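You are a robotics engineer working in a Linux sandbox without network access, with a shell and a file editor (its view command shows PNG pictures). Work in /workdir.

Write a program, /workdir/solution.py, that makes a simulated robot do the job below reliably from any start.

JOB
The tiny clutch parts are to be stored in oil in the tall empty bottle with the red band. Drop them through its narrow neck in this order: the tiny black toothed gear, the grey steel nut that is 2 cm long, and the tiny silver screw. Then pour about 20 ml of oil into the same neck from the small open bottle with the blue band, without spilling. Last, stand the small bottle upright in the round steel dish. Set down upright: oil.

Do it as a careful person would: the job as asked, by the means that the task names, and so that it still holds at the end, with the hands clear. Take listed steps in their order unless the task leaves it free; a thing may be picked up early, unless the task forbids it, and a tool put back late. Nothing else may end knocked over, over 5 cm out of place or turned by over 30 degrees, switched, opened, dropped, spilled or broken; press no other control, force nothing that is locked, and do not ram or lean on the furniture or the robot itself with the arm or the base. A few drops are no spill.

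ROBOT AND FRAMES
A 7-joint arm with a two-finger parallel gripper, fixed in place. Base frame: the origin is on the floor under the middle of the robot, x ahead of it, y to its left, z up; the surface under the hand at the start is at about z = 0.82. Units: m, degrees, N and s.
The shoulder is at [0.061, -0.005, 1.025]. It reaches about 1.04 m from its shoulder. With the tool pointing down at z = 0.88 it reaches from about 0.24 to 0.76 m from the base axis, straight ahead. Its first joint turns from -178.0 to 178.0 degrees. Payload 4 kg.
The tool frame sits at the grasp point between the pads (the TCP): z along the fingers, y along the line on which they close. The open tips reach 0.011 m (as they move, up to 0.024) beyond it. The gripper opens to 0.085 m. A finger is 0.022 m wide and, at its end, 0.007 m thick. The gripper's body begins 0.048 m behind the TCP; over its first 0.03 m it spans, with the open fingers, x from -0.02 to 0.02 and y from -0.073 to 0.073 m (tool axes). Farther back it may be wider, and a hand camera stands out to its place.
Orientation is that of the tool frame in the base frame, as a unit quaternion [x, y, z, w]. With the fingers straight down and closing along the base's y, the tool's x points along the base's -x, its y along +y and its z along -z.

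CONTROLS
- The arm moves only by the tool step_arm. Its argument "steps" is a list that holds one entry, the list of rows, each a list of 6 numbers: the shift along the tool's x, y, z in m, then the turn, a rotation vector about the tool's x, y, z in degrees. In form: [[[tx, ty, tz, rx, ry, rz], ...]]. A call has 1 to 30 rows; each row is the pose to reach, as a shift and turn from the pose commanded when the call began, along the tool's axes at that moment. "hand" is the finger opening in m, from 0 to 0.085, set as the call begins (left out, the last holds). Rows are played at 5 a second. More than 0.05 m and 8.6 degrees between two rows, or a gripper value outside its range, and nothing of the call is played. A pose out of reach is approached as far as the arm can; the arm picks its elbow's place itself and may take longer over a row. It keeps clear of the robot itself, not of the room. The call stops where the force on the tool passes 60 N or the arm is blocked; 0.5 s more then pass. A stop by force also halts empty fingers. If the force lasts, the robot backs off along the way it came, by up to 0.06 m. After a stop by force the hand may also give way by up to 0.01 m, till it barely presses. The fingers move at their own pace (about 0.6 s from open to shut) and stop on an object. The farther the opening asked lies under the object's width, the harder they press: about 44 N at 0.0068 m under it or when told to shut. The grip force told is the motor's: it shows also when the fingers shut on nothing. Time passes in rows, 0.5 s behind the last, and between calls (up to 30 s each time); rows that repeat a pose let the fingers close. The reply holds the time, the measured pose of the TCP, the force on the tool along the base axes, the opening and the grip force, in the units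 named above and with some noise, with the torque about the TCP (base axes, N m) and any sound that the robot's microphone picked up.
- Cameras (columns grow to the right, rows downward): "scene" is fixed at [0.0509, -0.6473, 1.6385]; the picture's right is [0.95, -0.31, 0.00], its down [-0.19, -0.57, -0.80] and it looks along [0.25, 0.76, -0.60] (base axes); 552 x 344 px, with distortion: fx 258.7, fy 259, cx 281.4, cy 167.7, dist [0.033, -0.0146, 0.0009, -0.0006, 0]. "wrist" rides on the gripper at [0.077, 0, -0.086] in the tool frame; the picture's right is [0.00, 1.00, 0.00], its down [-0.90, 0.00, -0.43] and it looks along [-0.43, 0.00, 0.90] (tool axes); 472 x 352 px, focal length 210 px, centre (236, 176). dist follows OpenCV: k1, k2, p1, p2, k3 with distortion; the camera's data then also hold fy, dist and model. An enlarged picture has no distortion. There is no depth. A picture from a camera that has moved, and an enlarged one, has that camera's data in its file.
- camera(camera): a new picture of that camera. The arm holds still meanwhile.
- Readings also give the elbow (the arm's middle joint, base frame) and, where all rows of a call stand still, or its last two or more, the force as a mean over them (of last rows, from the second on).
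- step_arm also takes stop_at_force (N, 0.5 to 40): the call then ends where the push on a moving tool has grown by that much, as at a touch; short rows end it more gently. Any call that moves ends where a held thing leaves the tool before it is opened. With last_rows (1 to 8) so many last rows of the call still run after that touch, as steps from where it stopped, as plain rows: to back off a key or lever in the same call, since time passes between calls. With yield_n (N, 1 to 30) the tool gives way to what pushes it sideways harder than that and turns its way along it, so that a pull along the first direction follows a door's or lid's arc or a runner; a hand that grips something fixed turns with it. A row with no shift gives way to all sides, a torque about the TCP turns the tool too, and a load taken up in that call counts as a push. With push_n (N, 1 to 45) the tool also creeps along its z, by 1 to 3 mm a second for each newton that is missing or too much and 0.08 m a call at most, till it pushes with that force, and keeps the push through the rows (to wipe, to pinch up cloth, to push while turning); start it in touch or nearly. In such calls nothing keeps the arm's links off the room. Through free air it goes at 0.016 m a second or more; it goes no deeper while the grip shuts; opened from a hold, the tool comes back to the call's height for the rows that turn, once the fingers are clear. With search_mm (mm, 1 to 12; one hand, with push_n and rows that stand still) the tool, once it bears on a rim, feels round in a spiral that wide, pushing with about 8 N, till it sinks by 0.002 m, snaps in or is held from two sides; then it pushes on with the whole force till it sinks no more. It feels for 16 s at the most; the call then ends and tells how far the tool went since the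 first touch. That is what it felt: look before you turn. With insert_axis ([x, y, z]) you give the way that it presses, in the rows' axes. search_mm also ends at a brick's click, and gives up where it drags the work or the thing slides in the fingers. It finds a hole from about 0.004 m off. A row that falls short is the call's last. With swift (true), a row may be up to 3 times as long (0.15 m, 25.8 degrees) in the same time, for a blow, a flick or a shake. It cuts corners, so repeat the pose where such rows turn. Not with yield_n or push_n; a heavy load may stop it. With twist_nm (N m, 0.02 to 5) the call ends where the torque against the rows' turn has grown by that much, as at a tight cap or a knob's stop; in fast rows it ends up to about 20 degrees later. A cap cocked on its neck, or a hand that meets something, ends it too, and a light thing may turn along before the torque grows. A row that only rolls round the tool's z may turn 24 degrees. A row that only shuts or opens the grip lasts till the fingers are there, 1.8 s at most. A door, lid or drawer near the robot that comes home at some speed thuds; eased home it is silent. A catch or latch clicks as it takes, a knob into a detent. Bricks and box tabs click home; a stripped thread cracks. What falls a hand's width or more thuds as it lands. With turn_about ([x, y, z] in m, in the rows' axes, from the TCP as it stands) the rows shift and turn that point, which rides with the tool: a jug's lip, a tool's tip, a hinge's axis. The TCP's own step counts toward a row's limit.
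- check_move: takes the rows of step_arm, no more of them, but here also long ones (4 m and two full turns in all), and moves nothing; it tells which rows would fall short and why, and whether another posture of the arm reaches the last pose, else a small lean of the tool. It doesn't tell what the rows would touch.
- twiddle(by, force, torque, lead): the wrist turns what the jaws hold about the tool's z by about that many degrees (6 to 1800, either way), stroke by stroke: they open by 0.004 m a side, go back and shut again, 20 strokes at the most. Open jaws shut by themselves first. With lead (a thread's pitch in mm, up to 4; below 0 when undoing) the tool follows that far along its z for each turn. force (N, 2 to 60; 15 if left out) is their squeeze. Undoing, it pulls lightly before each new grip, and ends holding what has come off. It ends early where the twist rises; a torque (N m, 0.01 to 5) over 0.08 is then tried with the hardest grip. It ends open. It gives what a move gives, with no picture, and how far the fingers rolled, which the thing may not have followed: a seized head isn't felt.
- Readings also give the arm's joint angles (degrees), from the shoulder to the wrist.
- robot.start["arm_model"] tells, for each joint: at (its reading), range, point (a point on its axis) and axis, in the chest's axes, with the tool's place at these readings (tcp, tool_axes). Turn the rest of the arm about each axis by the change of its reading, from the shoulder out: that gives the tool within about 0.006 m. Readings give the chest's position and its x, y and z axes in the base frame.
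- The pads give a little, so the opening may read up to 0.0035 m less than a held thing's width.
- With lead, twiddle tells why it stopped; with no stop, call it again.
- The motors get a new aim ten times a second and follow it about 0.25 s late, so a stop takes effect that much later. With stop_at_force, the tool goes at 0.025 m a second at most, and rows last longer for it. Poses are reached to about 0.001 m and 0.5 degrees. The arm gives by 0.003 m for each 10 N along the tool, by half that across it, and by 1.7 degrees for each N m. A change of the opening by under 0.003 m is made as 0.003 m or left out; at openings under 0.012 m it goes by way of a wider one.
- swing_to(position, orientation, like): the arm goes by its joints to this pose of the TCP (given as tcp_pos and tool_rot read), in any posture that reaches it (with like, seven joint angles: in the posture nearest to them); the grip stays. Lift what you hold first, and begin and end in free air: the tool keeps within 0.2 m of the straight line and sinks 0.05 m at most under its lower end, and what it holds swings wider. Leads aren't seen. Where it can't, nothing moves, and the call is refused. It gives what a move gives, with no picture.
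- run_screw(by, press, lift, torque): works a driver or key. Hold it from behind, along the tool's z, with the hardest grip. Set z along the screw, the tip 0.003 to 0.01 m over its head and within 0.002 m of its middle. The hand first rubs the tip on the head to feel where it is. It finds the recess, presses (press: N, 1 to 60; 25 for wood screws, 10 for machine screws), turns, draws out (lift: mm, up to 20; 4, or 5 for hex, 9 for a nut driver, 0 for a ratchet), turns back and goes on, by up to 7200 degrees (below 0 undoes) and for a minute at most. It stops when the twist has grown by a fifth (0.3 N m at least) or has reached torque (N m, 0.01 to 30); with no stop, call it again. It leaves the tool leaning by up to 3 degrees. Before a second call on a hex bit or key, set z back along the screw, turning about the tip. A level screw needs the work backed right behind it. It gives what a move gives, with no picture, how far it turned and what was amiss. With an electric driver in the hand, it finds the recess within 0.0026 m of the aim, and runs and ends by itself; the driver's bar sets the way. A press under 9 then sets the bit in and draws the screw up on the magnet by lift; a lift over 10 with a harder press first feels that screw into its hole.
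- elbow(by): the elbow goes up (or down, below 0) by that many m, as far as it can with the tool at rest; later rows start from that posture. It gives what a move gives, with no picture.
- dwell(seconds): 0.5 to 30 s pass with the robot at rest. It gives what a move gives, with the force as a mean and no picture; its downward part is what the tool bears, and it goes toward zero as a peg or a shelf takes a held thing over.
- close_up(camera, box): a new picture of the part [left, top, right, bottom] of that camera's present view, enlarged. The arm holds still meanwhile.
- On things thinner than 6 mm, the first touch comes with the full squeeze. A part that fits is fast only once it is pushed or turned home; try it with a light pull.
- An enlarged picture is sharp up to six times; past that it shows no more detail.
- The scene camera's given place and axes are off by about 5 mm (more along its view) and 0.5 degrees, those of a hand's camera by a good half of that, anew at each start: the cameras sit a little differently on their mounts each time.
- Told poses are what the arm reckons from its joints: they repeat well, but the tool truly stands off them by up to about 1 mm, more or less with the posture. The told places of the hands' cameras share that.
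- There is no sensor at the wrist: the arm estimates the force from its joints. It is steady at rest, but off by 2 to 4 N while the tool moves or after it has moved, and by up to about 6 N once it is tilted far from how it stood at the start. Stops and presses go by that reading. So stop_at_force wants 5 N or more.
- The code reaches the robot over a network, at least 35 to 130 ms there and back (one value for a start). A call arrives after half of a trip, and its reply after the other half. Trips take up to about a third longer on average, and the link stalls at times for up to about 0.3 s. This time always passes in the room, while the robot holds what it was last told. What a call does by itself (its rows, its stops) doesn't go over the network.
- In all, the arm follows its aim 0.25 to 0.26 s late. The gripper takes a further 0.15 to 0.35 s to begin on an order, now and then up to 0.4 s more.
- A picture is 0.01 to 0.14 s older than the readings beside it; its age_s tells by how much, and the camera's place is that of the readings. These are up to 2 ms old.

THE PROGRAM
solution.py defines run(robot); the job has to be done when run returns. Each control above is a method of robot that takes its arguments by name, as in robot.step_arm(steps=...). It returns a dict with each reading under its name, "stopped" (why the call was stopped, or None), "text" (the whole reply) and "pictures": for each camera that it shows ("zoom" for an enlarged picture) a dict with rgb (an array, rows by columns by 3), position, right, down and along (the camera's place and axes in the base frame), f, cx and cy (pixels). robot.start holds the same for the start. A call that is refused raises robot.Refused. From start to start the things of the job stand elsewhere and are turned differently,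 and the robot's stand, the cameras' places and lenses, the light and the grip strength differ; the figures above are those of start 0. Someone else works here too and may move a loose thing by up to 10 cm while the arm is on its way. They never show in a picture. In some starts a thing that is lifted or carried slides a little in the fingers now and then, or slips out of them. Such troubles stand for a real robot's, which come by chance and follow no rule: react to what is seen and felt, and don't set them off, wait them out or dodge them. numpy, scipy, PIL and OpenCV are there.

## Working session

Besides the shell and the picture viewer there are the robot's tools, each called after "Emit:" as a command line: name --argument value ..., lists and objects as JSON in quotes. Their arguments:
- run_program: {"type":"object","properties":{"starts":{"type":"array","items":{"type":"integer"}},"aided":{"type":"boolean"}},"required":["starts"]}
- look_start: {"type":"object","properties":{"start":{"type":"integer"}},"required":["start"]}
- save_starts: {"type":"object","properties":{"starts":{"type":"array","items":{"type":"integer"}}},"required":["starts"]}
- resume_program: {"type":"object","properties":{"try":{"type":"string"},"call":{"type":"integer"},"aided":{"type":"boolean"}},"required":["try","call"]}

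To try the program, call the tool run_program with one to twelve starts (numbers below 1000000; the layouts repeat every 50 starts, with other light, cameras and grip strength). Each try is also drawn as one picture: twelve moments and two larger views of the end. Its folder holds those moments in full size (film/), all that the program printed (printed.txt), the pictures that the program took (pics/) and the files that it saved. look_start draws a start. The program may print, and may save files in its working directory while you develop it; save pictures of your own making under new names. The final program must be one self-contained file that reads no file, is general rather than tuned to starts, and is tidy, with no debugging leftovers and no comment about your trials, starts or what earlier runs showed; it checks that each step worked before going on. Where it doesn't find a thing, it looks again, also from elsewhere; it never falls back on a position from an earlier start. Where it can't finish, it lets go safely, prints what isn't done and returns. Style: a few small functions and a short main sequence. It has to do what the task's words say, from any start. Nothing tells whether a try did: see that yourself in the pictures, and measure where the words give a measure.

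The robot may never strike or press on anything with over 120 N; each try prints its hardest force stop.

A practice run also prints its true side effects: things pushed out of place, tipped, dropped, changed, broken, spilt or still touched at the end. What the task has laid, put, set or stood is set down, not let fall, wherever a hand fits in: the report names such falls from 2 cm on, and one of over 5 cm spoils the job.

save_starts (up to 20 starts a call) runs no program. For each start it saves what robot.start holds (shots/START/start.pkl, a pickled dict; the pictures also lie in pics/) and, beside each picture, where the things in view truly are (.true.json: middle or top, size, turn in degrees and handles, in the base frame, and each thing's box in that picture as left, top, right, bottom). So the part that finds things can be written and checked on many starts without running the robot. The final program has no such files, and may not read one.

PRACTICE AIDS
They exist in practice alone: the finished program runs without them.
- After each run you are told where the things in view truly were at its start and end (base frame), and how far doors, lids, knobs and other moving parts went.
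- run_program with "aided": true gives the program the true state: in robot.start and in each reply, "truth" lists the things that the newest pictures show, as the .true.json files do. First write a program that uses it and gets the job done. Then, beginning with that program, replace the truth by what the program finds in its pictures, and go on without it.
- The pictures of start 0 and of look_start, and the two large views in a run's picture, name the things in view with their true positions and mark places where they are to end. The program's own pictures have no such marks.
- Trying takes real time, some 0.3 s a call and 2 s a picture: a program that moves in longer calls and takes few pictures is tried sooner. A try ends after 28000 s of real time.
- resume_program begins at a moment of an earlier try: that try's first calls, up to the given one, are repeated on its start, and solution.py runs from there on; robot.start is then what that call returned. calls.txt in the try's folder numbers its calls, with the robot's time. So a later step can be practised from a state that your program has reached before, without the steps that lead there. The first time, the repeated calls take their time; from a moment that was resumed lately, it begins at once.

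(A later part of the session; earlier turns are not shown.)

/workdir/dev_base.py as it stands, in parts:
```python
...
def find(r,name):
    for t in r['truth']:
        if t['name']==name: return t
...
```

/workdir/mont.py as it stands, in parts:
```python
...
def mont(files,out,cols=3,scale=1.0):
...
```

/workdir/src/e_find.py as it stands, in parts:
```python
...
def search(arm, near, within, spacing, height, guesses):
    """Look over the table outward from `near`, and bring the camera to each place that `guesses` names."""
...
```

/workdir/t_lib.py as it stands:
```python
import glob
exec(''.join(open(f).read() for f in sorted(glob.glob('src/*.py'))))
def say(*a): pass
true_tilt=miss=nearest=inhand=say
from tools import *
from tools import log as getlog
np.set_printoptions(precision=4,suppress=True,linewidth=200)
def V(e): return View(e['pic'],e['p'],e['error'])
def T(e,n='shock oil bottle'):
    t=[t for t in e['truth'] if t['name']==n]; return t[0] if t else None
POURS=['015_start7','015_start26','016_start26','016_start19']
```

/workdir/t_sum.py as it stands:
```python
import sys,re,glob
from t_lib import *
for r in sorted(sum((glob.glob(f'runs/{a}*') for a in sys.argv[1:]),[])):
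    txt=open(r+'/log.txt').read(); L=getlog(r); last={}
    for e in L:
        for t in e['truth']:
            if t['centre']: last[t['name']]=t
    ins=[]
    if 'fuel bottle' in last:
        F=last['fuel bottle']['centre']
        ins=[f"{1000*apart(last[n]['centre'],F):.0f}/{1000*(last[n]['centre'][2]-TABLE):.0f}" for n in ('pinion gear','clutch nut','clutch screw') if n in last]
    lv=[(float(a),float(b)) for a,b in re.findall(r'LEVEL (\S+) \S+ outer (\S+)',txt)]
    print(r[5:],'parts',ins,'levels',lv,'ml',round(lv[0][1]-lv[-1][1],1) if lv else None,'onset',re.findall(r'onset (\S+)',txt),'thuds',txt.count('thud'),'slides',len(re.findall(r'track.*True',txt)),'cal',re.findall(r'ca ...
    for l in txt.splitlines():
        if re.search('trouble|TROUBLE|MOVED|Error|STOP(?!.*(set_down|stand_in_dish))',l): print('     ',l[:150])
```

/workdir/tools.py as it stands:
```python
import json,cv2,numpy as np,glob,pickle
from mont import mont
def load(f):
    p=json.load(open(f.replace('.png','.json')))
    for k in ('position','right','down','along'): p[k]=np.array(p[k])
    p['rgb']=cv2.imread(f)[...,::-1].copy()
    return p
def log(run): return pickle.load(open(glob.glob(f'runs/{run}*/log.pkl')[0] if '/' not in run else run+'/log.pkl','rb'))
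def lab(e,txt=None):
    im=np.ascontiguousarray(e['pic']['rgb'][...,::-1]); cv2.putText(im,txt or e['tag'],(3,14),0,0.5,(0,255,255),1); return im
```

Emit:
run_program --starts '[116,2,120,121,124,125,126,127,128,129,150,151]' --aided true

```text
start 116: the program ran to its end; ended at 406 s after 310 calls; force stops 0; side effects: none; picture: runs/032_start116/film.png
truly, at the start (base frame, m): fuel bottle middle [0.374, 0.027, 0.904], turned 27.0 degrees; shock oil bottle middle [0.434, 0.261, 0.864], turned 89.0 degrees; steel parts dish middle [0.55, -0.272, 0.832], turned 55.0 degrees; front foam wheel middle [0.616, 0.273, 0.85], turned -57.0 degrees
truly, at the end (base frame, m): fuel bottle middle [0.374, 0.027, 0.904], turned 27.0 degrees; shock oil bottle middle [0.549, -0.269, 0.868], turned 21.0 degrees; steel parts dish middle [0.55, -0.272, 0.832], turned 55.0 degrees; nitro engine middle [0.702, -0.087, 0.865], turned -110.0 degrees; bench scale tare button middle [0.694, -0.42, 0.839], slid to -0.0 (shut 0.0, open 0.002); bench scale middle [0.78, -0.365, 0.829], turned -90.0 degrees; clutch shoe middle [0.667, 0.096, 0.822], turned -51.0 degrees; shop rag middle [0.662, -0.567, 0.823], its own corners [[0.558, -0.469, 0.823], [0.563, -0.666, 0.823], [0.761, -0.662, 0.824], [0.756, -0.465, 0.823]], 100% lying open; rear foam wheel middle [0.759, 0.054, 0.85], turned -57.0 degrees
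truly, parts that move: front belt pulley turns from 0 (shut) to 360 (open) degrees: 1.4 at the start, 1.4 to 1.4 on the way, 1.4 at the end; front left suspension arm turns from 0 (shut) to 4 (open) degrees: -0 at the start, -0 to -0 on the way, -0 at the end; rear belt pulley turns from 0 (shut) to 360 (open) degrees: 1.9 at the start, 1.9 to 1.9 on the way, 1.9 at the end; rear left suspension arm turns from 0 (shut) to 4 (open) degrees: -0 at the start, -0 to -0 on the way, -0 at the end; brake lever turns from 0 (shut) to 25 (open) degrees: -0 at the start, -0 to -0 on the way, -0 at the end; spur gear turns from 0 (shut) to 360 (open) degrees: 1.9 at the start, 1.9 to 1.9 on the way, 1.9 at the end; tank lid turns from 0 (shut) to 85 (open) degrees: -0 at the start, -0 to -0 on the way, -0 at the end; rear right suspension arm turns from 0 (shut) to 4 (open) degrees: -0 at the start, -0 to -0 on the way, -0 at the end

start 2: the program ran to its end; ended at 574 s after 414 calls; force stops 0; side effects: none; picture: runs/032_start2/film.png
truly, at the start (base frame, m): fuel bottle middle [0.506, -0.175, 0.904], turned 87.0 degrees; shock oil bottle middle [0.515, 0.304, 0.864], turned 9.0 degrees; steel parts dish middle [0.577, -0.294, 0.832], turned -14.0 degrees
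truly, at the end (base frame, m): fuel bottle middle [0.506, -0.175, 0.904], turned 87.0 degrees; shock oil bottle middle [0.577, -0.296, 0.868], turned 62.0 degrees; steel parts dish middle [0.577, -0.294, 0.832], turned -14.0 degrees; nitro engine middle [0.702, -0.087, 0.865], turned -110.0 degrees; bench scale tare button middle [0.694, -0.42, 0.839], slid to -0.0 (shut 0.0, open 0.002); bench scale middle [0.78, -0.365, 0.829], turned -90.0 degrees; shop rag middle [0.663, -0.567, 0.823], its own corners [[0.558, -0.469, 0.823], [0.563, -0.666, 0.823], [0.761, -0.662, 0.824], [0.757, -0.465, 0.823]], 100% lying open; tyre sander switch middle [0.916, -0.325, 0.888], slid to 0.0 (shut 0.0, open 0.012); rear foam wheel middle [0.759, 0.054, 0.85], turned -57.0 degrees
truly, parts that move: bench scale tare button slides from 0 (shut) to 2 (open) mm: -0 at the start, -0 to -0 on the way, -0 at the end; rear left suspension arm turns from 0 (shut) to 4 (open) degrees: -0 at the start, -0 to -0 on the way, -0 at the end; rear belt pulley turns from 0 (shut) to 360 (open) degrees: 1.9 at the start, 1.9 to 1.9 on the way, 1.9 at the end; front left suspension arm turns from 0 (shut) to 4 (open) degrees: -0 at the start, -0 to -0 on the way, -0 at the end; tank lid turns from 0 (shut) to 85 (open) degrees: -0 at the start, -0 to -0 on the way, -0 at the end; front right suspension arm turns from 0 (shut) to 4 (open) degrees: -0 at the start, -0 to -0 on the way, -0 at the end; tyre sander switch slides from 0 (shut) to 12 (open) mm: 0 at the start, 0 to 0 on the way, 0 at the end; front belt pulley turns from 0 (shut) to 360 (open) degrees: 1.4 at the start, 1.4 to 1.4 on the way, 1.4 at the end

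start 120: the program ran to its end; ended at 437 s after 324 calls; force stops 0; side effects: none; picture: runs/032_start120/film.png
truly, at the start (base frame, m): fuel bottle middle [0.409, 0.092, 0.904], turned -46.0 degrees; shock oil bottle middle [0.571, 0.353, 0.864], turned 66.0 degrees; steel parts dish middle [0.592, -0.29, 0.832], turned 36.0 degrees
truly, at the end (base frame, m): fuel bottle middle [0.409, 0.093, 0.904], turned -46.0 degrees; shock oil bottle middle [0.592, -0.291, 0.868], turned -3.0 degrees; steel parts dish middle [0.592, -0.29, 0.832], turned 36.0 degrees; nitro engine middle [0.752, -0.137, 0.865], turned -110.0 degrees; bench scale tare button middle [0.744, -0.47, 0.839], slid to -0.0 (shut 0.0, open 0.002); bench scale middle [0.83, -0.415, 0.829], turned -90.0 degrees; clutch shoe middle [0.717, 0.046, 0.822], turned -51.0 degrees; rear foam wheel middle [0.809, 0.004, 0.85], turned -57.0 degrees; clutch shoe middle [0.719, 0.072, 0.822], turned -54.0 degrees
truly, parts that move: front belt pulley turns from 0 (shut) to 360 (open) degrees: 1.4 at the start, 1.4 to 1.4 on the way, 1.4 at the end; front left suspension arm turns from 0 (shut) to 4 (open) degrees: -0 at the start, -0 to -0 on the way, -0 at the end; tank lid turns from 0 (shut) to 85 (open) degrees: -0 at the start, -0 to -0 on the way, -0 at the end; rear belt pulley turns from 0 (shut) to 360 (open) degrees: 1.9 at the start, 1.9 to 1.9 on the way, 1.9 at the end; front right suspension arm turns from 0 (shut) to 4 (open) degrees: -0 at the start, -0 to -0 on the way, -0 at the end; front left steering knuckle turns from -18 (shut) to 18 (open) degrees: -0 at the start, -0 to -0 on the way, -0 at the end; front left tie rod turns from -20 (shut) to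 20 (open) degrees: 0 at the start, 0 to 0 on the way, 0 at the end; front right tie rod turns from -20 (shut) to 20 (open) degrees: 0 at the start, 0 to 0 on the way, 0 at the end

start 121: the program ran to its end; ended at 580 s after 407 calls; force stops 0; side effects: none; picture: runs/032_start121/film.png
truly, at the start (base frame, m): fuel bottle middle [0.436, -0.185, 0.904], turned -72.0 degrees; shock oil bottle middle [0.436, 0.354, 0.864], turned -64.0 degrees; steel parts dish middle [0.592, -0.298, 0.832], turned 146.0 degrees; front foam wheel middle [0.666, 0.223, 0.85], turned -57.0 degrees
truly, at the end (base frame, m): fuel bottle middle [0.436, -0.185, 0.904], turned -72.0 degrees; shock oil bottle middle [0.592, -0.296, 0.868], turned -131.0 degrees; steel parts dish middle [0.592, -0.298, 0.832], turned 146.0 degrees; nitro engine middle [0.752, -0.137, 0.865], turned -110.0 degrees; bench scale middle [0.83, -0.415, 0.829], turned -90.0 degrees
truly, parts that move: rear belt pulley turns from 0 (shut) to 360 (open) degrees: 1.9 at the start, 1.9 to 1.9 on the way, 1.9 at the end; front belt pulley turns from 0 (shut) to 360 (open) degrees: 1.4 at the start, 1.4 to 1.4 on the way, 1.4 at the end; front left suspension arm turns from 0 (shut) to 4 (open) degrees: -0 at the start, -0 to -0 on the way, -0 at the end; front right suspension arm turns from 0 (shut) to 4 (open) degrees: -0 at the start, -0 to -0 on the way, -0 at the end; bench scale tare button slides from 0 (shut) to 2 (open) mm: -0 at the start, -0 to -0 on the way, -0 at the end; tank lid turns from 0 (shut) to 85 (open) degrees: -0 at the start, -0 to -0 on the way, -0 at the end; rear left suspension arm turns from 0 (shut) to 4 (open) degrees: -0 at the start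, -0 to -0 on the way, -0 at the end; sanding arm turns from 0 (shut) to 18 (open) degrees: -0 at the start, -0 to -0 on the way, -0 at the end

start 124: the program ran to its end; ended at 391 s after 282 calls; force stops 0; side effects: none; picture: runs/032_start124/film.png
truly, at the start (base frame, m): fuel bottle middle [0.375, -0.157, 0.904], turned -39.0 degrees; shock oil bottle middle [0.523, 0.338, 0.864], turned 70.0 degrees; steel parts dish middle [0.571, -0.363, 0.832], turned 172.0 degrees; front foam wheel middle [0.616, 0.173, 0.85], turned -57.0 degrees; front left suspension arm middle [0.652, 0.189, 0.841], turned to -0.0 degrees (shut 0.0, open 4.0); front belt pulley middle [0.671, 0.137, 0.842], turned to 1.4 degrees (shut 0.0, open 360.0); exhaust coupler middle [0.655, 0.115, 0.833], turned -90.0 degrees
truly, at the end (base frame, m): fuel bottle middle [0.375, -0.157, 0.904], turned -39.0 degrees; shock oil bottle middle [0.57, -0.365, 0.868], turned 0.0 degrees; steel parts dish middle [0.571, -0.363, 0.832], turned 172.0 degrees; nitro engine middle [0.702, -0.187, 0.865], turned -110.0 degrees; bench scale middle [0.78, -0.465, 0.829], turned -90.0 degrees; clutch shoe middle [0.667, -0.004, 0.822], turned -51.0 degrees; rear foam wheel middle [0.759, -0.046, 0.85], turned -57.0 degrees; thrust ring middle [0.692, -0.016, 0.821], turned -90.0 degrees; clutch shoe middle [0.669, 0.022, 0.822], turned -54.0 degrees
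truly, parts that move: front left suspension arm turns from 0 (shut) to 4 (open) degrees: -0 at the start, -0 to -0 on the way, -0 at the end; front belt pulley turns from 0 (shut) to 360 (open) degrees: 1.4 at the start, 1.4 to 1.4 on the way, 1.4 at the end; rear belt pulley turns from 0 (shut) to 360 (open) degrees: 1.9 at the start, 1.9 to 1.9 on the way, 1.9 at the end; tank lid turns from 0 (shut) to 85 (open) degrees: -0 at the start, -0 to -0 on the way, -0 at the end; brake lever turns from 0 (shut) to 25 (open) degrees: -0 at the start, -0 to -0 on the way, -0 at the end; spur gear turns from 0 (shut) to 360 (open) degrees: 1.9 at the start, 1.9 to 1.9 on the way, 1.9 at the end; rear left suspension arm turns from 0 (shut) to 4 (open) degrees: -0 at the start, -0 to -0 on the way, -0 at the end; front right suspension arm turns from 0 (shut) to 4 (open) degrees: -0 at the start, -0 to -0 on the way, -0 at the end

start 125: the program ran to its end; ended at 398 s after 293 calls; force stops 0; side effects: none; picture: runs/032_start125/film.png
truly, at the start (base frame, m): fuel bottle middle [0.473, 0.041, 0.904], turned 155.0 degrees; shock oil bottle middle [0.426, 0.33, 0.864], turned -151.0 degrees; steel parts dish middle [0.542, -0.159, 0.832], turned 153.0 degrees
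truly, at the end (base frame, m): fuel bottle middle [0.473, 0.04, 0.904], turned 155.0 degrees; clutch nut middle [0.456, 0.031, 0.828], turned -157.0 degrees; shock oil bottle middle [0.542, -0.159, 0.868], turned -99.0 degrees; steel parts dish middle [0.542, -0.159, 0.832], turned 153.0 degrees; nitro engine middle [0.702, -0.137, 0.865], turned -110.0 degrees; clutch shoe middle [0.667, 0.046, 0.822], turned -51.0 degrees; cup washer middle [0.683, 0.051, 0.821], turned -90.0 degrees; clutch shoe middle [0.669, 0.073, 0.822], turned -54.0 degrees; rear foam wheel middle [0.759, 0.004, 0.85], turned -57.0 degrees; clutch bell middle [0.722, 0.058, 0.833], turned -90.0 degrees; flywheel middle [0.695, 0.097, 0.826], turned -54.0 degrees; exhaust coupler middle [0.681, 0.133, 0.833], turned -90.0 degrees; rear belt pulley middle [0.767, 0.058, 0.852], turned to 1.9 degrees (shut 0.0, open 360.0); exhaust coupler middle [0.667, 0.15, 0.833], turned -90.0 degrees; rear left suspension arm middle [0.783, 0.021, 0.839], turned to -0.0 degrees (shut 0.0, open 4.0); exhaust coupler middle [0.655, 0.165, 0.833], turned -90.0 degrees
truly, parts that move: front left suspension arm turns from 0 (shut) to 4 (open) degrees: -0 at the start, -0 to -0 on the way, -0 at the end; rear belt pulley turns from 0 (shut) to 360 (open) degrees: 1.9 at the start, 1.9 to 1.9 on the way, 1.9 at the end; tank lid turns from 0 (shut) to 85 (open) degrees: -0 at the start, -0 to -0 on the way, -0 at the end; rear left suspension arm turns from 0 (shut) to 4 (open) degrees: -0 at the start, -0 to -0 on the way, -0 at the end; front right suspension arm turns from 0 (shut) to 4 (open) degrees: -0 at the start, -0 to -0 on the way, -0 at the end; front belt pulley turns from 0 (shut) to 360 (open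) degrees: 1.4 at the start, 1.4 to 1.4 on the way, 1.4 at the end; front left tie rod turns from -20 (shut) to 20 (open) degrees: 0 at the start, 0 to 0 on the way, 0 at the end; front left steering knuckle turns from -18 (shut) to 18 (open) degrees: -0 at the start, -0 to -0 on the way, -0 at the end

start 126: the program ran to its end; ended at 386 s after 293 calls; force stops 0; side effects: none; picture: runs/032_start126/film.png
truly, at the start (base frame, m): fuel bottle middle [0.426, -0.04, 0.904], turned 96.0 degrees; shock oil bottle middle [0.259, 0.1, 0.864], turned -99.0 degrees; steel parts dish middle [0.504, -0.242, 0.832], turned -80.0 degrees
truly, at the end (base frame, m): fuel bottle middle [0.426, -0.039, 0.904], turned 96.0 degrees; shock oil bottle middle [0.504, -0.241, 0.868], turned -5.0 degrees; steel parts dish middle [0.504, -0.242, 0.832], turned -80.0 degrees; nitro engine middle [0.652, -0.137, 0.865], turned -110.0 degrees; clutch shoe middle [0.617, 0.046, 0.822], turned -51.0 degrees; thrust ring middle [0.642, 0.034, 0.821], turned -90.0 degrees; cup washer middle [0.633, 0.051, 0.821], turned -90.0 degrees; rear foam wheel middle [0.709, 0.004, 0.85], turned -57.0 degrees; bench scale tare button middle [0.644, -0.47, 0.839], slid to -0.0 (shut 0.0, open 0.002); clutch shoe middle [0.619, 0.072, 0.822], turned -54.0 degrees; clutch bell middle [0.672, 0.058, 0.833], turned -90.0 degrees; bench scale middle [0.73, -0.415, 0.829], turned -90.0 degrees; flywheel middle [0.645, 0.096, 0.826], turned -54.0 degrees
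truly, parts that move: front belt pulley turns from 0 (shut) to 360 (open) degrees: 1.4 at the start, 1.4 to 1.4 on the way, 1.4 at the end; front left suspension arm turns from 0 (shut) to 4 (open) degrees: -0 at the start, -0 to -0 on the way, -0 at the end; rear belt pulley turns from 0 (shut) to 360 (open) degrees: 1.9 at the start, 1.9 to 1.9 on the way, 1.9 at the end; rear left suspension arm turns from 0 (shut) to 4 (open) degrees: -0 at the start, -0 to -0 on the way, -0 at the end; tank lid turns from 0 (shut) to 85 (open) degrees: -0 at the start, -0 to -0 on the way, -0 at the end; brake lever turns from 0 (shut) to 25 (open) degrees: -0 at the start, -0 to -0 on the way, -0 at the end; bench scale tare button slides from 0 (shut) to 2 (open) mm: -0 at the start, -0 to -0 on the way, -0 at the end; front left steering knuckle turns from -18 (shut) to 18 (open) degrees: -0 at the start, -0 to -0 on the way, -0 at the end

start 127: the program ran to its end; ended at 375 s after 283 calls; force stops 0; side effects: none; picture: runs/032_start127/film.png
truly, at the start (base frame, m): fuel bottle middle [0.384, 0.063, 0.904], turned 178.0 degrees; shock oil bottle middle [0.474, 0.09, 0.864], turned 76.0 degrees; steel parts dish middle [0.576, -0.454, 0.832], turned -129.0 degrees; front foam wheel middle [0.616, 0.173, 0.85], turned -57.0 degrees; front left suspension arm middle [0.652, 0.189, 0.841], turned to -0.0 degrees (shut 0.0, open 4.0); front belt pulley middle [0.671, 0.137, 0.842], turned to 1.4 degrees (shut 0.0, open 360.0); exhaust coupler middle [0.655, 0.115, 0.833], turned -90.0 degrees; exhaust coupler middle [0.667, 0.1, 0.833], turned -90.0 degrees
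truly, at the end (base frame, m): fuel bottle middle [0.384, 0.064, 0.904], turned 177.0 degrees; shock oil bottle middle [0.577, -0.454, 0.868], turned 69.0 degrees; steel parts dish middle [0.576, -0.454, 0.832], turned -129.0 degrees; bench scale tare button middle [0.694, -0.52, 0.839], slid to -0.0 (shut 0.0, open 0.002); nitro engine middle [0.702, -0.187, 0.865], turned -110.0 degrees; bench scale middle [0.78, -0.465, 0.829], turned -90.0 degrees; shop rag middle [0.663, -0.667, 0.823], its own corners [[0.558, -0.569, 0.823], [0.563, -0.766, 0.823], [0.761, -0.762, 0.824], [0.757, -0.565, 0.823]], 100% lying open; tyre sander switch middle [0.916, -0.425, 0.888], slid to 0.0 (shut 0.0, open 0.012); parts brush middle [0.825, -0.635, 0.837], turned -80.0 degrees; sanding arm middle [0.94, -0.393, 0.903], turned to -0.0 degrees (shut 0.0, open 18.0)
truly, parts that move: front left suspension arm turns from 0 (shut) to 4 (open) degrees: -0 at the start, -0 to -0 on the way, -0 at the end; front belt pulley turns from 0 (shut) to 360 (open) degrees: 1.4 at the start, 1.4 to 1.4 on the way, 1.4 at the end; tank lid turns from 0 (shut) to 85 (open) degrees: -0 at the start, -0 to -0 on the way, -0 at the end; front right suspension arm turns from 0 (shut) to 4 (open) degrees: -0 at the start, -0 to -0 on the way, -0 at the end; rear belt pulley turns from 0 (shut) to 360 (open) degrees: 1.9 at the start, 1.9 to 1.9 on the way, 1.9 at the end; rear left suspension arm turns from 0 (shut) to 4 (open) degrees: -0 at the start, -0 to -0 on the way, -0 at the end; brake lever turns from 0 (shut) to 25 (open) degrees: -0 at the start, -0 to -0 on the way, -0 at the end; front right steering knuckle turns from -18 (shut) to 18 (open) degrees: -0 at the start, -0 to -0 on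 the way, -0 at the end

start 128: the program ran to its end; ended at 421 s after 318 calls; force stops 0; side effects: none; picture: runs/032_start128/film.png
truly, at the start (base frame, m): fuel bottle middle [0.403, -0.119, 0.904], turned 55.0 degrees; shock oil bottle middle [0.496, 0.15, 0.864], turned -20.0 degrees; steel parts dish middle [0.547, -0.102, 0.832], turned 26.0 degrees; front foam wheel middle [0.616, 0.273, 0.85], turned -57.0 degrees; front left suspension arm middle [0.652, 0.289, 0.841], turned to -0.0 degrees (shut 0.0, open 4.0)
truly, at the end (base frame, m): fuel bottle middle [0.403, -0.119, 0.904], turned 55.0 degrees; shock oil bottle middle [0.547, -0.101, 0.868], turned -51.0 degrees; steel parts dish middle [0.547, -0.102, 0.832], turned 26.0 degrees; nitro engine middle [0.702, -0.087, 0.865], turned -110.0 degrees; clutch shoe middle [0.667, 0.096, 0.822], turned -51.0 degrees; clutch shoe middle [0.669, 0.122, 0.822], turned -54.0 degrees; rear foam wheel middle [0.759, 0.054, 0.85], turned -57.0 degrees; clutch bell middle [0.722, 0.108, 0.833], turned -90.0 degrees; flywheel middle [0.695, 0.146, 0.826], turned -54.0 degrees; exhaust coupler middle [0.681, 0.183, 0.833], turned -90.0 degrees; rear belt pulley middle [0.767, 0.107, 0.852], turned to 1.9 degrees (shut 0.0, open 360.0); rear left suspension arm middle [0.783, 0.071, 0.839], turned to -0.0 degrees (shut 0.0, open 4.0); exhaust coupler middle [0.668, 0.2, 0.833], turned -90.0 degrees; battery box lid middle [0.718, 0.21, 0.86], turned -57.0 degrees; front belt pulley middle [0.671, 0.237, 0.842], turned to 1.4 degrees (shut 0.0, open 360.0)
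truly, parts that move: front left suspension arm turns from 0 (shut) to 4 (open) degrees: -0 at the start, -0 to -0 on the way, -0 at the end; rear belt pulley turns from 0 (shut) to 360 (open) degrees: 1.9 at the start, 1.9 to 1.9 on the way, 1.9 at the end; front belt pulley turns from 0 (shut) to 360 (open) degrees: 1.4 at the start, 1.4 to 1.4 on the way, 1.4 at the end; rear left suspension arm turns from 0 (shut) to 4 (open) degrees: -0 at the start, -0 to -0 on the way, -0 at the end; tank lid turns from 0 (shut) to 85 (open) degrees: -0 at the start, -0 to -0 on the way, -0 at the end; front left steering knuckle turns from -18 (shut) to 18 (open) degrees: -0 at the start, -0 to -0 on the way, -0 at the end; front left tie rod turns from -20 (shut) to 20 (open) degrees: 0 at the start, 0 to 0 on the way, 0 at the end; front left axle turns from 0 (shut) to 360 (open) degrees: -1 at the start, -1 to -1 on the way, -1 at the end

start 129: the program ran to its end; ended at 380 s after 276 calls; force stops 0; side effects: none; picture: runs/032_start129/film.png
truly, at the start (base frame, m): fuel bottle middle [0.377, 0.039, 0.904], turned -151.0 degrees; shock oil bottle middle [0.4, 0.234, 0.864], turned 163.0 degrees; steel parts dish middle [0.549, -0.208, 0.832], turned 102.0 degrees; front foam wheel middle [0.616, 0.173, 0.85], turned -57.0 degrees
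truly, at the end (base frame, m): fuel bottle middle [0.377, 0.039, 0.904], turned -151.0 degrees; shock oil bottle middle [0.549, -0.206, 0.868], turned 113.0 degrees; steel parts dish middle [0.549, -0.208, 0.832], turned 102.0 degrees; nitro engine middle [0.702, -0.187, 0.865], turned -110.0 degrees; clutch shoe middle [0.667, -0.004, 0.822], turned -51.0 degrees; thrust ring middle [0.692, -0.016, 0.821], turned -90.0 degrees; cup washer middle [0.683, 0.001, 0.821], turned -90.0 degrees; clutch shoe middle [0.669, 0.022, 0.822], turned -54.0 degrees; rear foam wheel middle [0.759, -0.046, 0.85], turned -57.0 degrees; clutch bell middle [0.722, 0.008, 0.833], turned -90.0 degrees; flywheel middle [0.695, 0.046, 0.826], turned -54.0 degrees; exhaust coupler middle [0.681, 0.083, 0.833], turned -90.0 degrees; rear belt pulley middle [0.767, 0.007, 0.852], turned to 1.9 degrees (shut 0.0, open 360.0); rear left suspension arm middle [0.783, -0.029, 0.839], turned to -0.0 degrees (shut 0.0, open 4.0); exhaust coupler middle [0.667, 0.1, 0.833], turned -90.0 degrees; exhaust coupler middle [0.655, 0.115, 0.833], turned -90.0 degrees
truly, parts that move: front belt pulley turns from 0 (shut) to 360 (open) degrees: 1.4 at the start, 1.4 to 1.4 on the way, 1.4 at the end; front left suspension arm turns from 0 (shut) to 4 (open) degrees: -0 at the start, -0 to -0 on the way, -0 at the end; tank lid turns from 0 (shut) to 85 (open) degrees: -0 at the start, -0 to -0 on the way, -0 at the end; front right suspension arm turns from 0 (shut) to 4 (open) degrees: -0 at the start, -0 to -0 on the way, -0 at the end; rear belt pulley turns from 0 (shut) to 360 (open) degrees: 1.9 at the start, 1.9 to 1.9 on the way, 1.9 at the end; rear left suspension arm turns from 0 (shut)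 to 4 (open) degrees: -0 at the start, -0 to -0 on the way, -0 at the end; front left steering knuckle turns from -18 (shut) to 18 (open) degrees: -0 at the start, -0 to -0 on the way, -0 at the end; front left tie rod turns from -20 (shut) to 20 (open) degrees: 0 at the start, 0 to 0 on the way, 0 at the end

start 150: the program ran to its end; ended at 424 s after 298 calls; force stops 0; side effects: none; picture: runs/032_start150/film.png
truly, at the start (base frame, m): fuel bottle middle [0.377, -0.053, 0.904], turned -76.0 degrees; shock oil bottle middle [0.348, 0.44, 0.864], turned 131.0 degrees; steel parts dish middle [0.549, -0.203, 0.832], turned -93.0 degrees; front foam wheel middle [0.616, 0.273, 0.85], turned -57.0 degrees
truly, at the end (base frame, m): fuel bottle middle [0.377, -0.053, 0.904], turned -76.0 degrees; shock oil bottle middle [0.548, -0.202, 0.868], turned 57.0 degrees; steel parts dish middle [0.549, -0.203, 0.832], turned -93.0 degrees; nitro engine middle [0.702, -0.087, 0.865], turned -110.0 degrees; clutch shoe middle [0.667, 0.096, 0.822], turned -51.0 degrees; rear foam wheel middle [0.759, 0.054, 0.85], turned -57.0 degrees; rear left suspension arm middle [0.783, 0.071, 0.839], turned to -0.0 degrees (shut 0.0, open 4.0); rear belt pulley middle [0.767, 0.107, 0.852], turned to 1.9 degrees (shut 0.0, open 360.0)
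truly, parts that move: front belt pulley turns from 0 (shut) to 360 (open) degrees: 1.4 at the start, 1.4 to 1.4 on the way, 1.4 at the end; front left suspension arm turns from 0 (shut) to 4 (open) degrees: -0 at the start, -0 to -0 on the way, -0 at the end; rear belt pulley turns from 0 (shut) to 360 (open) degrees: 1.9 at the start, 1.9 to 1.9 on the way, 1.9 at the end; rear left suspension arm turns from 0 (shut) to 4 (open) degrees: -0 at the start, -0 to -0 on the way, -0 at the end; brake lever turns from 0 (shut) to 25 (open) degrees: -0 at the start, -0 to -0 on the way, -0 at the end; bench scale tare button slides from 0 (shut) to 2 (open) mm: -0 at the start, -0 to -0 on the way, -0 at the end; tank lid turns from 0 (shut) to 85 (open) degrees: -0 at the start, -0 to -0 on the way, -0 at the end; front left steering knuckle turns from -18 (shut) to 18 (open) degrees: -0 at the start, -0 to -0 on the way, -0 at the end

start 151: the program ran to its end; ended at 409 s after 302 calls; force stops 0; side effects: none; picture: runs/032_start151/film.png
truly, at the start (base frame, m): fuel bottle middle [0.443, 0.119, 0.904], turned -106.0 degrees; shock oil bottle middle [0.557, 0.176, 0.864], turned -123.0 degrees; steel parts dish middle [0.594, -0.172, 0.832], turned -23.0 degrees
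truly, at the end (base frame, m): fuel bottle middle [0.443, 0.118, 0.904], turned -106.0 degrees; shock oil bottle middle [0.594, -0.171, 0.868], turned -122.0 degrees; steel parts dish middle [0.594, -0.172, 0.832], turned -23.0 degrees; nitro engine middle [0.752, -0.137, 0.865], turned -110.0 degrees; clutch shoe middle [0.717, 0.046, 0.822], turned -51.0 degrees; thrust ring middle [0.742, 0.034, 0.821], turned -90.0 degrees; cup washer middle [0.733, 0.051, 0.821], turned -90.0 degrees; clutch shoe middle [0.719, 0.072, 0.822], turned -54.0 degrees; rear foam wheel middle [0.809, 0.004, 0.85], turned -57.0 degrees; clutch bell middle [0.772, 0.058, 0.833], turned -90.0 degrees; flywheel middle [0.745, 0.096, 0.826], turned -54.0 degrees; exhaust coupler middle [0.731, 0.133, 0.833], turned -90.0 degrees; exhaust coupler middle [0.717, 0.15, 0.833], turned -90.0 degrees; exhaust coupler middle [0.705, 0.165, 0.833], turned -90.0 degrees; battery box lid middle [0.768, 0.16, 0.86], turned -57.0 degrees; front belt pulley middle [0.721, 0.187, 0.842], turned to 1.4 degrees (shut 0.0, open 360.0)
truly, parts that move: front left suspension arm turns from 0 (shut) to 4 (open) degrees: -0 at the start, -0 to -0 on the way, -0 at the end; front belt pulley turns from 0 (shut) to 360 (open) degrees: 1.4 at the start, 1.4 to 1.4 on the way, 1.4 at the end; tank lid turns from 0 (shut) to 85 (open) degrees: -0 at the start, -0 to -0 on the way, -0 at the end; rear belt pulley turns from 0 (shut) to 360 (open) degrees: 1.9 at the start, 1.9 to 1.9 on the way, 1.9 at the end; front right suspension arm turns from 0 (shut) to 4 (open) degrees: -0 at the start, -0 to -0 on the way, -0 at the end; rear left suspension arm turns from 0 (shut) to 4 (open) degrees: -0 at the start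, -0 to -0 on the way, -0 at the end; bench scale tare button slides from 0 (shut) to 2 (open) mm: -0 at the start, -0 to -0 on the way, -0 at the end; front left tie rod turns from -20 (shut) to 20 (open) degrees: 0 at the start, 0 to 0 on the way, 0 at the end
```

```bash
cd /workdir && python t_sum.py 032; python - <<'E'
import glob,re
for f in sorted(glob.glob('runs/032_*/log.txt')):
    t=open(f).read(); k=t.find('STEP stand'); j=t.find('gripped bottle')
    print(f[5:-8],re.search('sight tall.*',t[j:]).group(0),' | '.join(re.sub(r'\s+',' ',l)[:45] for l in t[k:].splitlines() if 'sight dish' in l))
E
```

```text
032_start116 parts ['5/8', '13/8', '13/6'] levels [(48.75, 48.75), (28.25, 28.25)] ml 20.5 onset ['77'] thuds 3 slides 3 cal ['0.1505 6'] end 310 406
        MOVED 130 pinion gear [0.375, 0.025, 0.828] [0.376, 0.022, 0.828]
032_start120 parts ['1/8', '17/14', '20/6'] levels [(44.25, 44.25), (23.5, 23.5)] ml 20.8 onset ['81'] thuds 3 slides 0 cal ['0.08379 6'] end 324 436.6
032_start121 parts ['11/8', '16/8', '25/6'] levels [(42.25, 42.25), (22.0, 22.0)] ml 20.2 onset ['82'] thuds 4 slides 2 cal ['0.09883 6'] end 407 579.8
        STOP 129 play<travel<drop<store_part stopped in row 13: the held thing left the tool; the commanded pose is [0.5495, -0.1173, 1.0579]
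        trouble what the fingers held slipped out
        MOVED 131 clutch nut [0.719, 0.104, 0.83] [0.599, -0.134, 0.824]
        MOVED 159 pinion gear [0.437, -0.185, 0.828] [0.447, -0.186, 0.828]
        STOP 212 play<pick<store_part<attempt stopped in row 5: the held thing left the tool; the commanded pose is  [0.6287, 0.1184, 0.8786]
        trouble what the fingers held slipped out
        MOVED 215 clutch screw [0.63, 0.116, 0.822] [0.627, 0.122, 0.822]
        STOP 228 play<pick<store_part<attempt stopped in row 5: the held thing left the tool; the commanded pose is  [0.6257, 0.1231, 0.878]
        trouble what the fingers held slipped out
        MOVED 231 clutch screw [0.627, 0.122, 0.822] [0.631, 0.12, 0.822]
032_start124 parts ['13/8', '16/8', '15/6'] levels [(51.5, 51.5), (31.75, 31.75)] ml 19.8 onset ['76'] thuds 2 slides 0 cal ['0.1274 6'] end 282 390.6
        MOVED 119 pinion gear [0.375, -0.157, 0.828] [0.384, -0.16, 0.828]
        MOVED 153 pinion gear [0.384, -0.16, 0.828] [0.387, -0.161, 0.828]
032_start125 parts ['17/8', '19/8', '26/8'] levels [(48.25, 48.25), (30.75, 30.75)] ml 17.5 onset ['78'] thuds 3 slides 0 cal ['0.1356 6'] end 293 397.6
        MOVED 88 clutch nut [0.669, 0.105, 0.83] [0.628, 0.148, 0.83]
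        MOVED 118 pinion gear [0.474, 0.05, 0.828] [0.473, 0.058, 0.828]
        MOVED 156 pinion gear [0.473, 0.058, 0.828] [0.476, 0.057, 0.828]
032_start126 parts ['1/8', '21/8', '1/15'] levels [(46.25, 46.25), (26.25, 26.25)] ml 20.0 onset ['80'] thuds 3 slides 0 cal ['0.1171 6'] end 293 385.8
032_start127 parts ['16/8', '16/8', '9/6'] levels [(50.0, 50.0), (28.5, 28.5)] ml 21.5 onset ['77'] thuds 3 slides 1 cal ['0.1085 6'] end 283 375.4
        MOVED 112 pinion gear [0.384, 0.063, 0.828] [0.394, 0.052, 0.828]
032_start128 parts ['0/8', '2/23', '19/6'] levels [(50.5, 50.5), (28.5, 28.5)] ml 22.0 onset ['78'] thuds 3 slides 2 cal ['0.1128 6'] end 318 420.8
        STOP 155 play<pick<store_part<attempt stopped in row 5: the held thing left the tool; the commanded pose is  [0.5789, 0.1678, 0.8777]
        trouble what the fingers held slipped out
        MOVED 158 clutch screw [0.58, 0.166, 0.822] [0.591, 0.172, 0.822]
032_start129 parts ['1/8', '10/14', '16/6'] levels [(50.25, 50.25), (28.75, 28.75)] ml 21.5 onset ['79'] thuds 3 slides 0 cal ['0.1009 6'] end 276 379.9
032_start150 parts ['0/8', '20/8', '13/6'] levels [(46.25, 46.25), (21.75, 21.75)] ml 24.5 onset ['79'] thuds 3 slides 3 cal ['0.1768 6'] end 298 424.3
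032_start151 parts ['0/8', '24/8', '23/6'] levels [(50.5, 50.5), (14.0, 31.75)] ml 18.8 onset ['77'] thuds 3 slides 0 cal ['0.1127 6'] end 302 408.9
032_start2 parts ['3/8', '15/8', '13/6'] levels [(44.0, 45.0), (30.5, 30.5)] ml 14.5 onset ['81'] thuds 4 slides 0 cal ['0.1309 6'] end 414 573.9
        MOVED 134 pinion gear [0.507, -0.175, 0.828] [0.507, -0.172, 0.828]
        STOP 163 play<travel<drop<store_part stopped in row 18: the held thing left the tool; the commanded pose is [0.5452, -0.0954, 1.0598]
        trouble what the fingers held slipped out
        MOVED 165 clutch screw [0.58, 0.166, 0.822] [0.556, -0.079, 0.822]
        trouble the screw was not caught
        MOVED 195 clutch screw [0.556, -0.079, 0.822] [0.705, -0.045, 0.822]
        STOP 208 play<pick<store_part<attempt stopped in row 7: the force on the tool changed by as much as was aske [0.7004, -0.046, 0.8902]
        trouble the hand met something above the screw
        STOP 224 play<pick<store_part<attempt stopped in row 9: the force on the tool changed by as much as was aske [0.6999, -0.0461, 0.8896]
        trouble the hand met something above the screw
        STOP 240 play<pick<store_part<attempt stopped in row 7: the force on the tool changed by as much as was aske [0.7016, -0.0462, 0.8905]
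        trouble the hand met something above the screw
032_start116 sight tall bottle 1 [0.8497] 61 [-0.2  0.6] 1.5  sight dish 1 [0.938] 0 [-0.5 1.7] 0 |  sight dish 1 [0.9235] 0 [ 0.5 -0.3] 0
032_start120 sight tall bottle 1 [0.8798] 61 [-0.8 -0.1] 2.5  sight dish 1 [0.9072] 0 [-0.2 0.5] 0 |  sight dish 1 [0.9304] 0 [-0.2 -0.5] 0
032_start121 sight tall bottle 1 [0.8208] 62 [0.4 1.4] 0.9  sight dish 1 [0.9217] 0 [-0.5 3.5] 0 |  sight dish 1 [0.9437] 0 [-0.5 1.5] 0
032_start124 sight tall bottle 1 [0.8142] 62 [-0.3 -0.6] 1.1  sight dish 1 [0.9016] 0 [-1.6 -1.6] 0 |  sight dish 1 [0.9378] 0 [-0.6 -0.6] 0
032_start125 sight tall bottle 1 [0.874] 63 [0.1 0.2] 2  sight dish 1 [0.9018] 0 [0.1 1.2] 0 |  sight dish 1 [0.9294] 0 [0.1 0.2] 0
032_start126 sight tall bottle 1 [0.8288] 62 [ 0.3 -0.5] 2.4  sight dish 1 [0.9182] 0 [0.3 0.3] 0 |  sight dish 1 [0.9566] 0 [-0.7 -0.7] 0
032_start127 sight tall bottle 1 [0.9509] 61 [-0.  -0.1] 2  sight dish 1 [0.9364] 0 [0.8 0.6] 0 |  sight dish 1 [0.9277] 0 [ 0.8 -0.4] 0
032_start128 sight tall bottle 1 [0.8224] 60 [0.5 1.9] 2.3  sight dish 1 [0.9651] 0 [-0.8 3.2] 0 |  sight dish 1 [0.9669] 0 [-0.8 1.2] 0
032_start129 sight tall bottle 1 [0.7924] 61 [-0.8  0.5] 1.2  sight dish 1 [0.9514] 0 [-0.5 1.5] 0 |  sight dish 1 [0.9175] 0 [0.5 0.5] 0
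032_start150 sight tall bottle 1 [0.8096] 61 [0.  1.1] 1.7  sight dish 1 [0.9548] 0 [-0.1 2.2] 0 |  sight dish 1 [0.9687] 0 [0.9 0.2] 0
032_start151 sight tall bottle 1 [0.9633] 60 [-0.1  1. ] 1.7  sight dish 1 [0.8724] 0 [-0.5 1. ] 0 |  sight dish 1 [0.932] 0 [-0.5 0. ] 0
032_start2 sight tall bottle 1 [0.873] 63 [-0.6 -0.4] 2.2  sight dish 1 [0.837] 0 [-0.5 -0. ] 0 |  sight dish 1 [0.9672] 0 [-1.5 -0. ] 0
```

```bash
cd /workdir && for s in 2 150; do echo == $s; sed -n '/STEP pour/,/STEP stand/p' runs/032_start$s/log.txt | grep -v "sight\|side" | python -c "
import sys,re
out=[]
for l in sys.stdin:
    m=re.match(r'\s+track (\d+) \[(.*?)\] \[(.*?)\] (\S+) (\S+) tilt (\S+) (\S+)',l)
    if m: out.append(f'\n n={m[1]} d={[round(float(x),1) for x in m[2].split()]} p={m[4]} {m[5][0]} t={float(m[6]):.1f}/{m[7]}')
    else: out.append(' '+l.strip())
print(''.join(out))"; done
```

```text
== 2
 STEP pour the oil 442.7 gripped bottle 0.0378 25.4
 n=90 d=[-0.2, -0.2, 0.1] p=40.5 F t=-0.5/0
 n=90 d=[0.1, -0.0, -0.1] p=40.5 F t=-0.8/0
 n=90 d=[-0.4, 0.2, -0.6] p=40.5 F t=-0.8/0
 n=90 d=[-0.4, -0.2, -0.6] p=40.5 F t=-0.0/1 LEVEL 44 0.02344 outer 45
 n=90 d=[-0.4, -0.2, -0.7] p=40.5 F t=-0.0/1
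 n=90 d=[-0.4, 0.3, -0.6] p=40.5 F t=-0.1/1
 n=90 d=[-0.5, 0.3, -0.5] p=40.5 F t=20.0/21
 n=90 d=[-0.6, 0.2, -0.4] p=40.5 F t=40.2/41
 n=90 d=[-0.6, 0.2, -0.4] p=40.5 F t=52.1/53
 n=90 d=[-0.6, 0.2, -0.3] p=40.5 F t=61.8/63 blue 0.5604
 n=90 d=[-0.6, 0.1, -0.3] p=40.5 F t=62.9/64 blue 0.5614
 n=90 d=[-0.6, 0.3, -0.3] p=40.5 F t=63.9/65 blue 0.5492
 n=90 d=[-0.6, 0.3, -0.3] p=40.5 F t=65.3/66 blue 0.539
 n=90 d=[-0.6, 0.2, -0.3] p=40.5 F t=65.9/67 blue 0.5352
 n=90 d=[-0.6, 0.3, -0.3] p=40.5 F t=67.0/68 blue 0.5444
 n=90 d=[-0.6, 0.2, -0.3] p=40.5 F t=67.7/69 blue 0.5503
 n=90 d=[-0.6, 0.3, -0.3] p=40.5 F t=69.2/70 blue 0.5421
 n=90 d=[-0.6, 0.3, -0.3] p=40.5 F t=69.9/71 blue 0.5464
 n=90 d=[-0.6, 0.3, -0.3] p=40.5 F t=71.3/72 blue 0.5431
 n=90 d=[-0.6, 0.2, -0.3] p=40.5 F t=71.7/73 blue 0.5391
 n=90 d=[-0.6, 0.3, -0.3] p=40.5 F t=73.2/74 blue 0.5586
 n=90 d=[-0.6, 0.3, -0.3] p=40.5 F t=73.8/75 blue 0.5491
 n=90 d=[-0.7, 0.3, -0.3] p=40.5 F t=75.5/76 blue 0.5742
 n=90 d=[-0.6, 0.2, -0.2] p=40.5 F t=75.7/77 blue 0.5618
 n=90 d=[-0.7, 0.2, -0.3] p=40.5 F t=77.2/78 blue 0.5527
 n=90 d=[-0.7, 0.3, -0.3] p=40.5 F t=77.9/79 blue 0.5551
 n=88 d=[-0.6, 0.3, -0.3] p=40.5 F t=79.0/80 blue 0.5479
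 n=89 d=[-0.6, 0.3, -0.3] p=40.5 F t=79.8/81 blue 0.545
 n=82 d=[-0.6, 0.3, -0.3] p=40.5 F t=81.2/82 blue -0.2175 onset 81 94.11
 n=76 d=[-0.6, 0.2, -0.3] p=40.5 F t=81.9/83
 n=72 d=[-0.6, 0.3, -0.4] p=40.5 F t=83.4/84
 n=72 d=[-0.5, 0.3, -0.3] p=40.5 F t=83.7/85
 n=75 d=[-0.6, 0.3, -0.3] p=40.5 F t=85.1/86
 n=69 d=[-0.6, 0.3, -0.4] p=40.5 F t=86.0/87
 n=71 d=[-0.5, 0.4, -0.3] p=40.5 F t=87.0/88
 n=71 d=[-0.6, 0.4, -0.3] p=40.5 F t=88.0/89
 n=77 d=[-0.6, 0.4, -0.3] p=40.5 F t=89.0/90
 n=75 d=[-0.6, 0.4, -0.3] p=40.5 F t=90.2/91
 n=70 d=[-0.5, 0.3, -0.3] p=40.5 F t=90.6/91
 n=69 d=[-0.5, 0.4, -0.3] p=40.5 F t=92.4/93
 n=68 d=[-0.6, 0.3, -0.3] p=40.5 F t=93.1/94
 n=73 d=[-0.5, 0.3, -0.3] p=40.5 F t=93.7/95
 n=70 d=[-0.6, 0.4, -0.2] p=40.5 F t=94.1/95
 n=70 d=[-0.6, 0.3, -0.3] p=40.5 F t=94.5/95
 n=68 d=[-0.6, 0.3, -0.3] p=40.5 F t=93.8/95
 n=71 d=[-0.6, 0.4, -0.3] p=40.5 F t=94.2/95
 n=68 d=[-0.6, 0.3, -0.3] p=40.5 F t=94.1/95
 n=76 d=[-0.5, 0.3, -0.3] p=40.5 F t=82.9/84
 n=75 d=[-0.6, 0.4, -0.4] p=40.5 F t=83.3/84 blue 0.4611
 n=90 d=[-0.5, 0.2, -0.5] p=40.5 F t=-0.2/1
 n=90 d=[-0.4, 0.3, -0.5] p=40.5 F t=0.1/1 LEVEL 30.5 0.009202 outer 30.5 STEP stand the oil bottle in the dish 537.6
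== 150
 STEP pour the oil 295.3 gripped bottle 0.0372 20.4
 n=58 d=[0.5, -0.1, -0.3] p=39 F t=0.8/0
 n=62 d=[-0.1, 0.2, 0.1] p=39 F t=1.1/1
 n=89 d=[0.7, -0.1, 1.8] p=38 T t=1.9/2
 n=90 d=[-0.1, -0.1, 0.1] p=38 F t=-0.2/0 LEVEL 46.25 0.0294 outer 46.25
 n=90 d=[-0.1, -0.1, 0.1] p=38 F t=-0.2/0
 n=90 d=[-0.1, -0.0, 0.2] p=38 F t=-0.2/0
 n=90 d=[-0.4, 0.2, 0.3] p=38 F t=20.3/21
 n=90 d=[-0.4, -0.1, 0.4] p=38 F t=39.8/40
 n=90 d=[-0.3, 0.1, 0.4] p=38 F t=52.2/53
 n=90 d=[-0.5, -0.1, 0.5] p=38 F t=61.9/62 blue 0.6441
 n=90 d=[-0.5, 0.1, 0.6] p=38 F t=63.2/64 blue 0.6332
 n=90 d=[-0.4, 0.1, 0.6] p=38 F t=63.9/64 blue 0.6233
 n=90 d=[-0.5, 0.1, 0.6] p=38 F t=65.0/65 blue 0.6283
 n=90 d=[-0.5, 0.1, 0.6] p=38 F t=66.2/67 blue 0.6204
 n=90 d=[-0.5, 0.0, 0.6] p=38 F t=66.8/67 blue 0.6253
 n=90 d=[-0.4, 0.1, 0.7] p=38 F t=68.0/69 blue 0.6135
 n=90 d=[-0.5, 0.0, 0.6] p=38 F t=69.2/70 blue 0.6144
 n=90 d=[-0.5, 0.0, 0.6] p=38 F t=69.6/70 blue 0.6097
 n=90 d=[-0.5, 0.1, 0.7] p=38 F t=71.4/72 blue 0.6129
 n=90 d=[-0.5, 0.0, 0.6] p=38 F t=71.8/72 blue 0.6144
 n=90 d=[-0.5, 0.1, 0.7] p=38 F t=72.9/73 blue 0.615
 n=90 d=[-0.5, 0.1, 0.7] p=38 F t=74.3/75 blue 0.5936
 n=90 d=[-0.5, 0.0, 0.6] p=38 F t=75.0/75 blue 0.593
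 n=90 d=[-0.5, 0.1, 0.7] p=38 F t=75.9/76 blue 0.6402
 n=90 d=[-0.5, 0.2, 0.7] p=38 F t=76.9/77 blue 0.6267
 n=90 d=[-0.5, 0.1, 0.7] p=38 F t=78.2/79 blue 0.4965
 n=84 d=[-0.5, 0.1, 0.7] p=38 F t=78.9/79 blue -0.8805 onset 79 92.11
 n=75 d=[-0.5, 0.1, 0.7] p=38 F t=80.1/80
 n=74 d=[-0.5, 0.1, 0.7] p=38 F t=80.7/81
 n=71 d=[-0.6, 0.1, 0.6] p=38 F t=82.3/83
 n=71 d=[-0.5, 0.1, 0.7] p=38 F t=82.6/83
 n=71 d=[-0.5, 0.1, 0.7] p=38 F t=84.2/85
 n=70 d=[-0.5, 0.1, 0.7] p=38 F t=84.9/85
 n=69 d=[-0.5, 0.1, 0.8] p=38 F t=86.2/87
 n=70 d=[-0.5, 0.1, 0.8] p=38 F t=86.8/87
 n=70 d=[-0.5, 0.1, 0.7] p=38 F t=88.0/88
 n=71 d=[-0.5, 0.2, 0.6] p=38 F t=89.2/90
 n=70 d=[-0.5, 0.1, 0.6] p=38 F t=89.9/90
 n=71 d=[-0.6, 0.1, 0.7] p=38 F t=91.0/91
 n=72 d=[-0.6, 0.2, 0.7] p=38 F t=92.1/92
 n=71 d=[-0.5, 0.1, 0.8] p=38 F t=92.0/92
 n=74 d=[-0.5, 0.2, 0.8] p=38 F t=92.0/92
 n=73 d=[-0.6, 0.1, 0.8] p=38 F t=92.5/93
 n=74 d=[-0.5, 0.2, 0.8] p=38 F t=92.0/92
 n=75 d=[-0.6, 0.2, 0.8] p=38 F t=92.0/92
 n=90 d=[-0.5, 0.1, 0.7] p=38 F t=81.2/82
 n=90 d=[-0.5, 0.1, 0.7] p=38 F t=81.2/82 blue 0.5576
 n=90 d=[0.2, 0.2, 2.7] p=32.5 T t=5.0/3
 n=90 d=[0.0, -0.1, -0.0] p=32.5 F t=0.3/2 LEVEL 21.75 0.02285 outer 21.75 STEP stand the oil bottle in the dish 396.2
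```

```bash
cd /workdir && python - <<'E'
from t_lib import *
ims=[]
for r in ('032_start2','032_start120','032_start150','032_start126'):
    L=getlog('runs/'+r)
    lv=[e for e in L if e['tag'].startswith('track<level')]
    st=[e for e in L if e['tag'].startswith('track<stand')]
    for e in (lv[1],lv[-1],st[-1]): ims.append(lab(e,r[4:]+' '+e['tag'][:14]))
mont(ims,'m.png',3,0.9)
E
```

```text
(no output)
```

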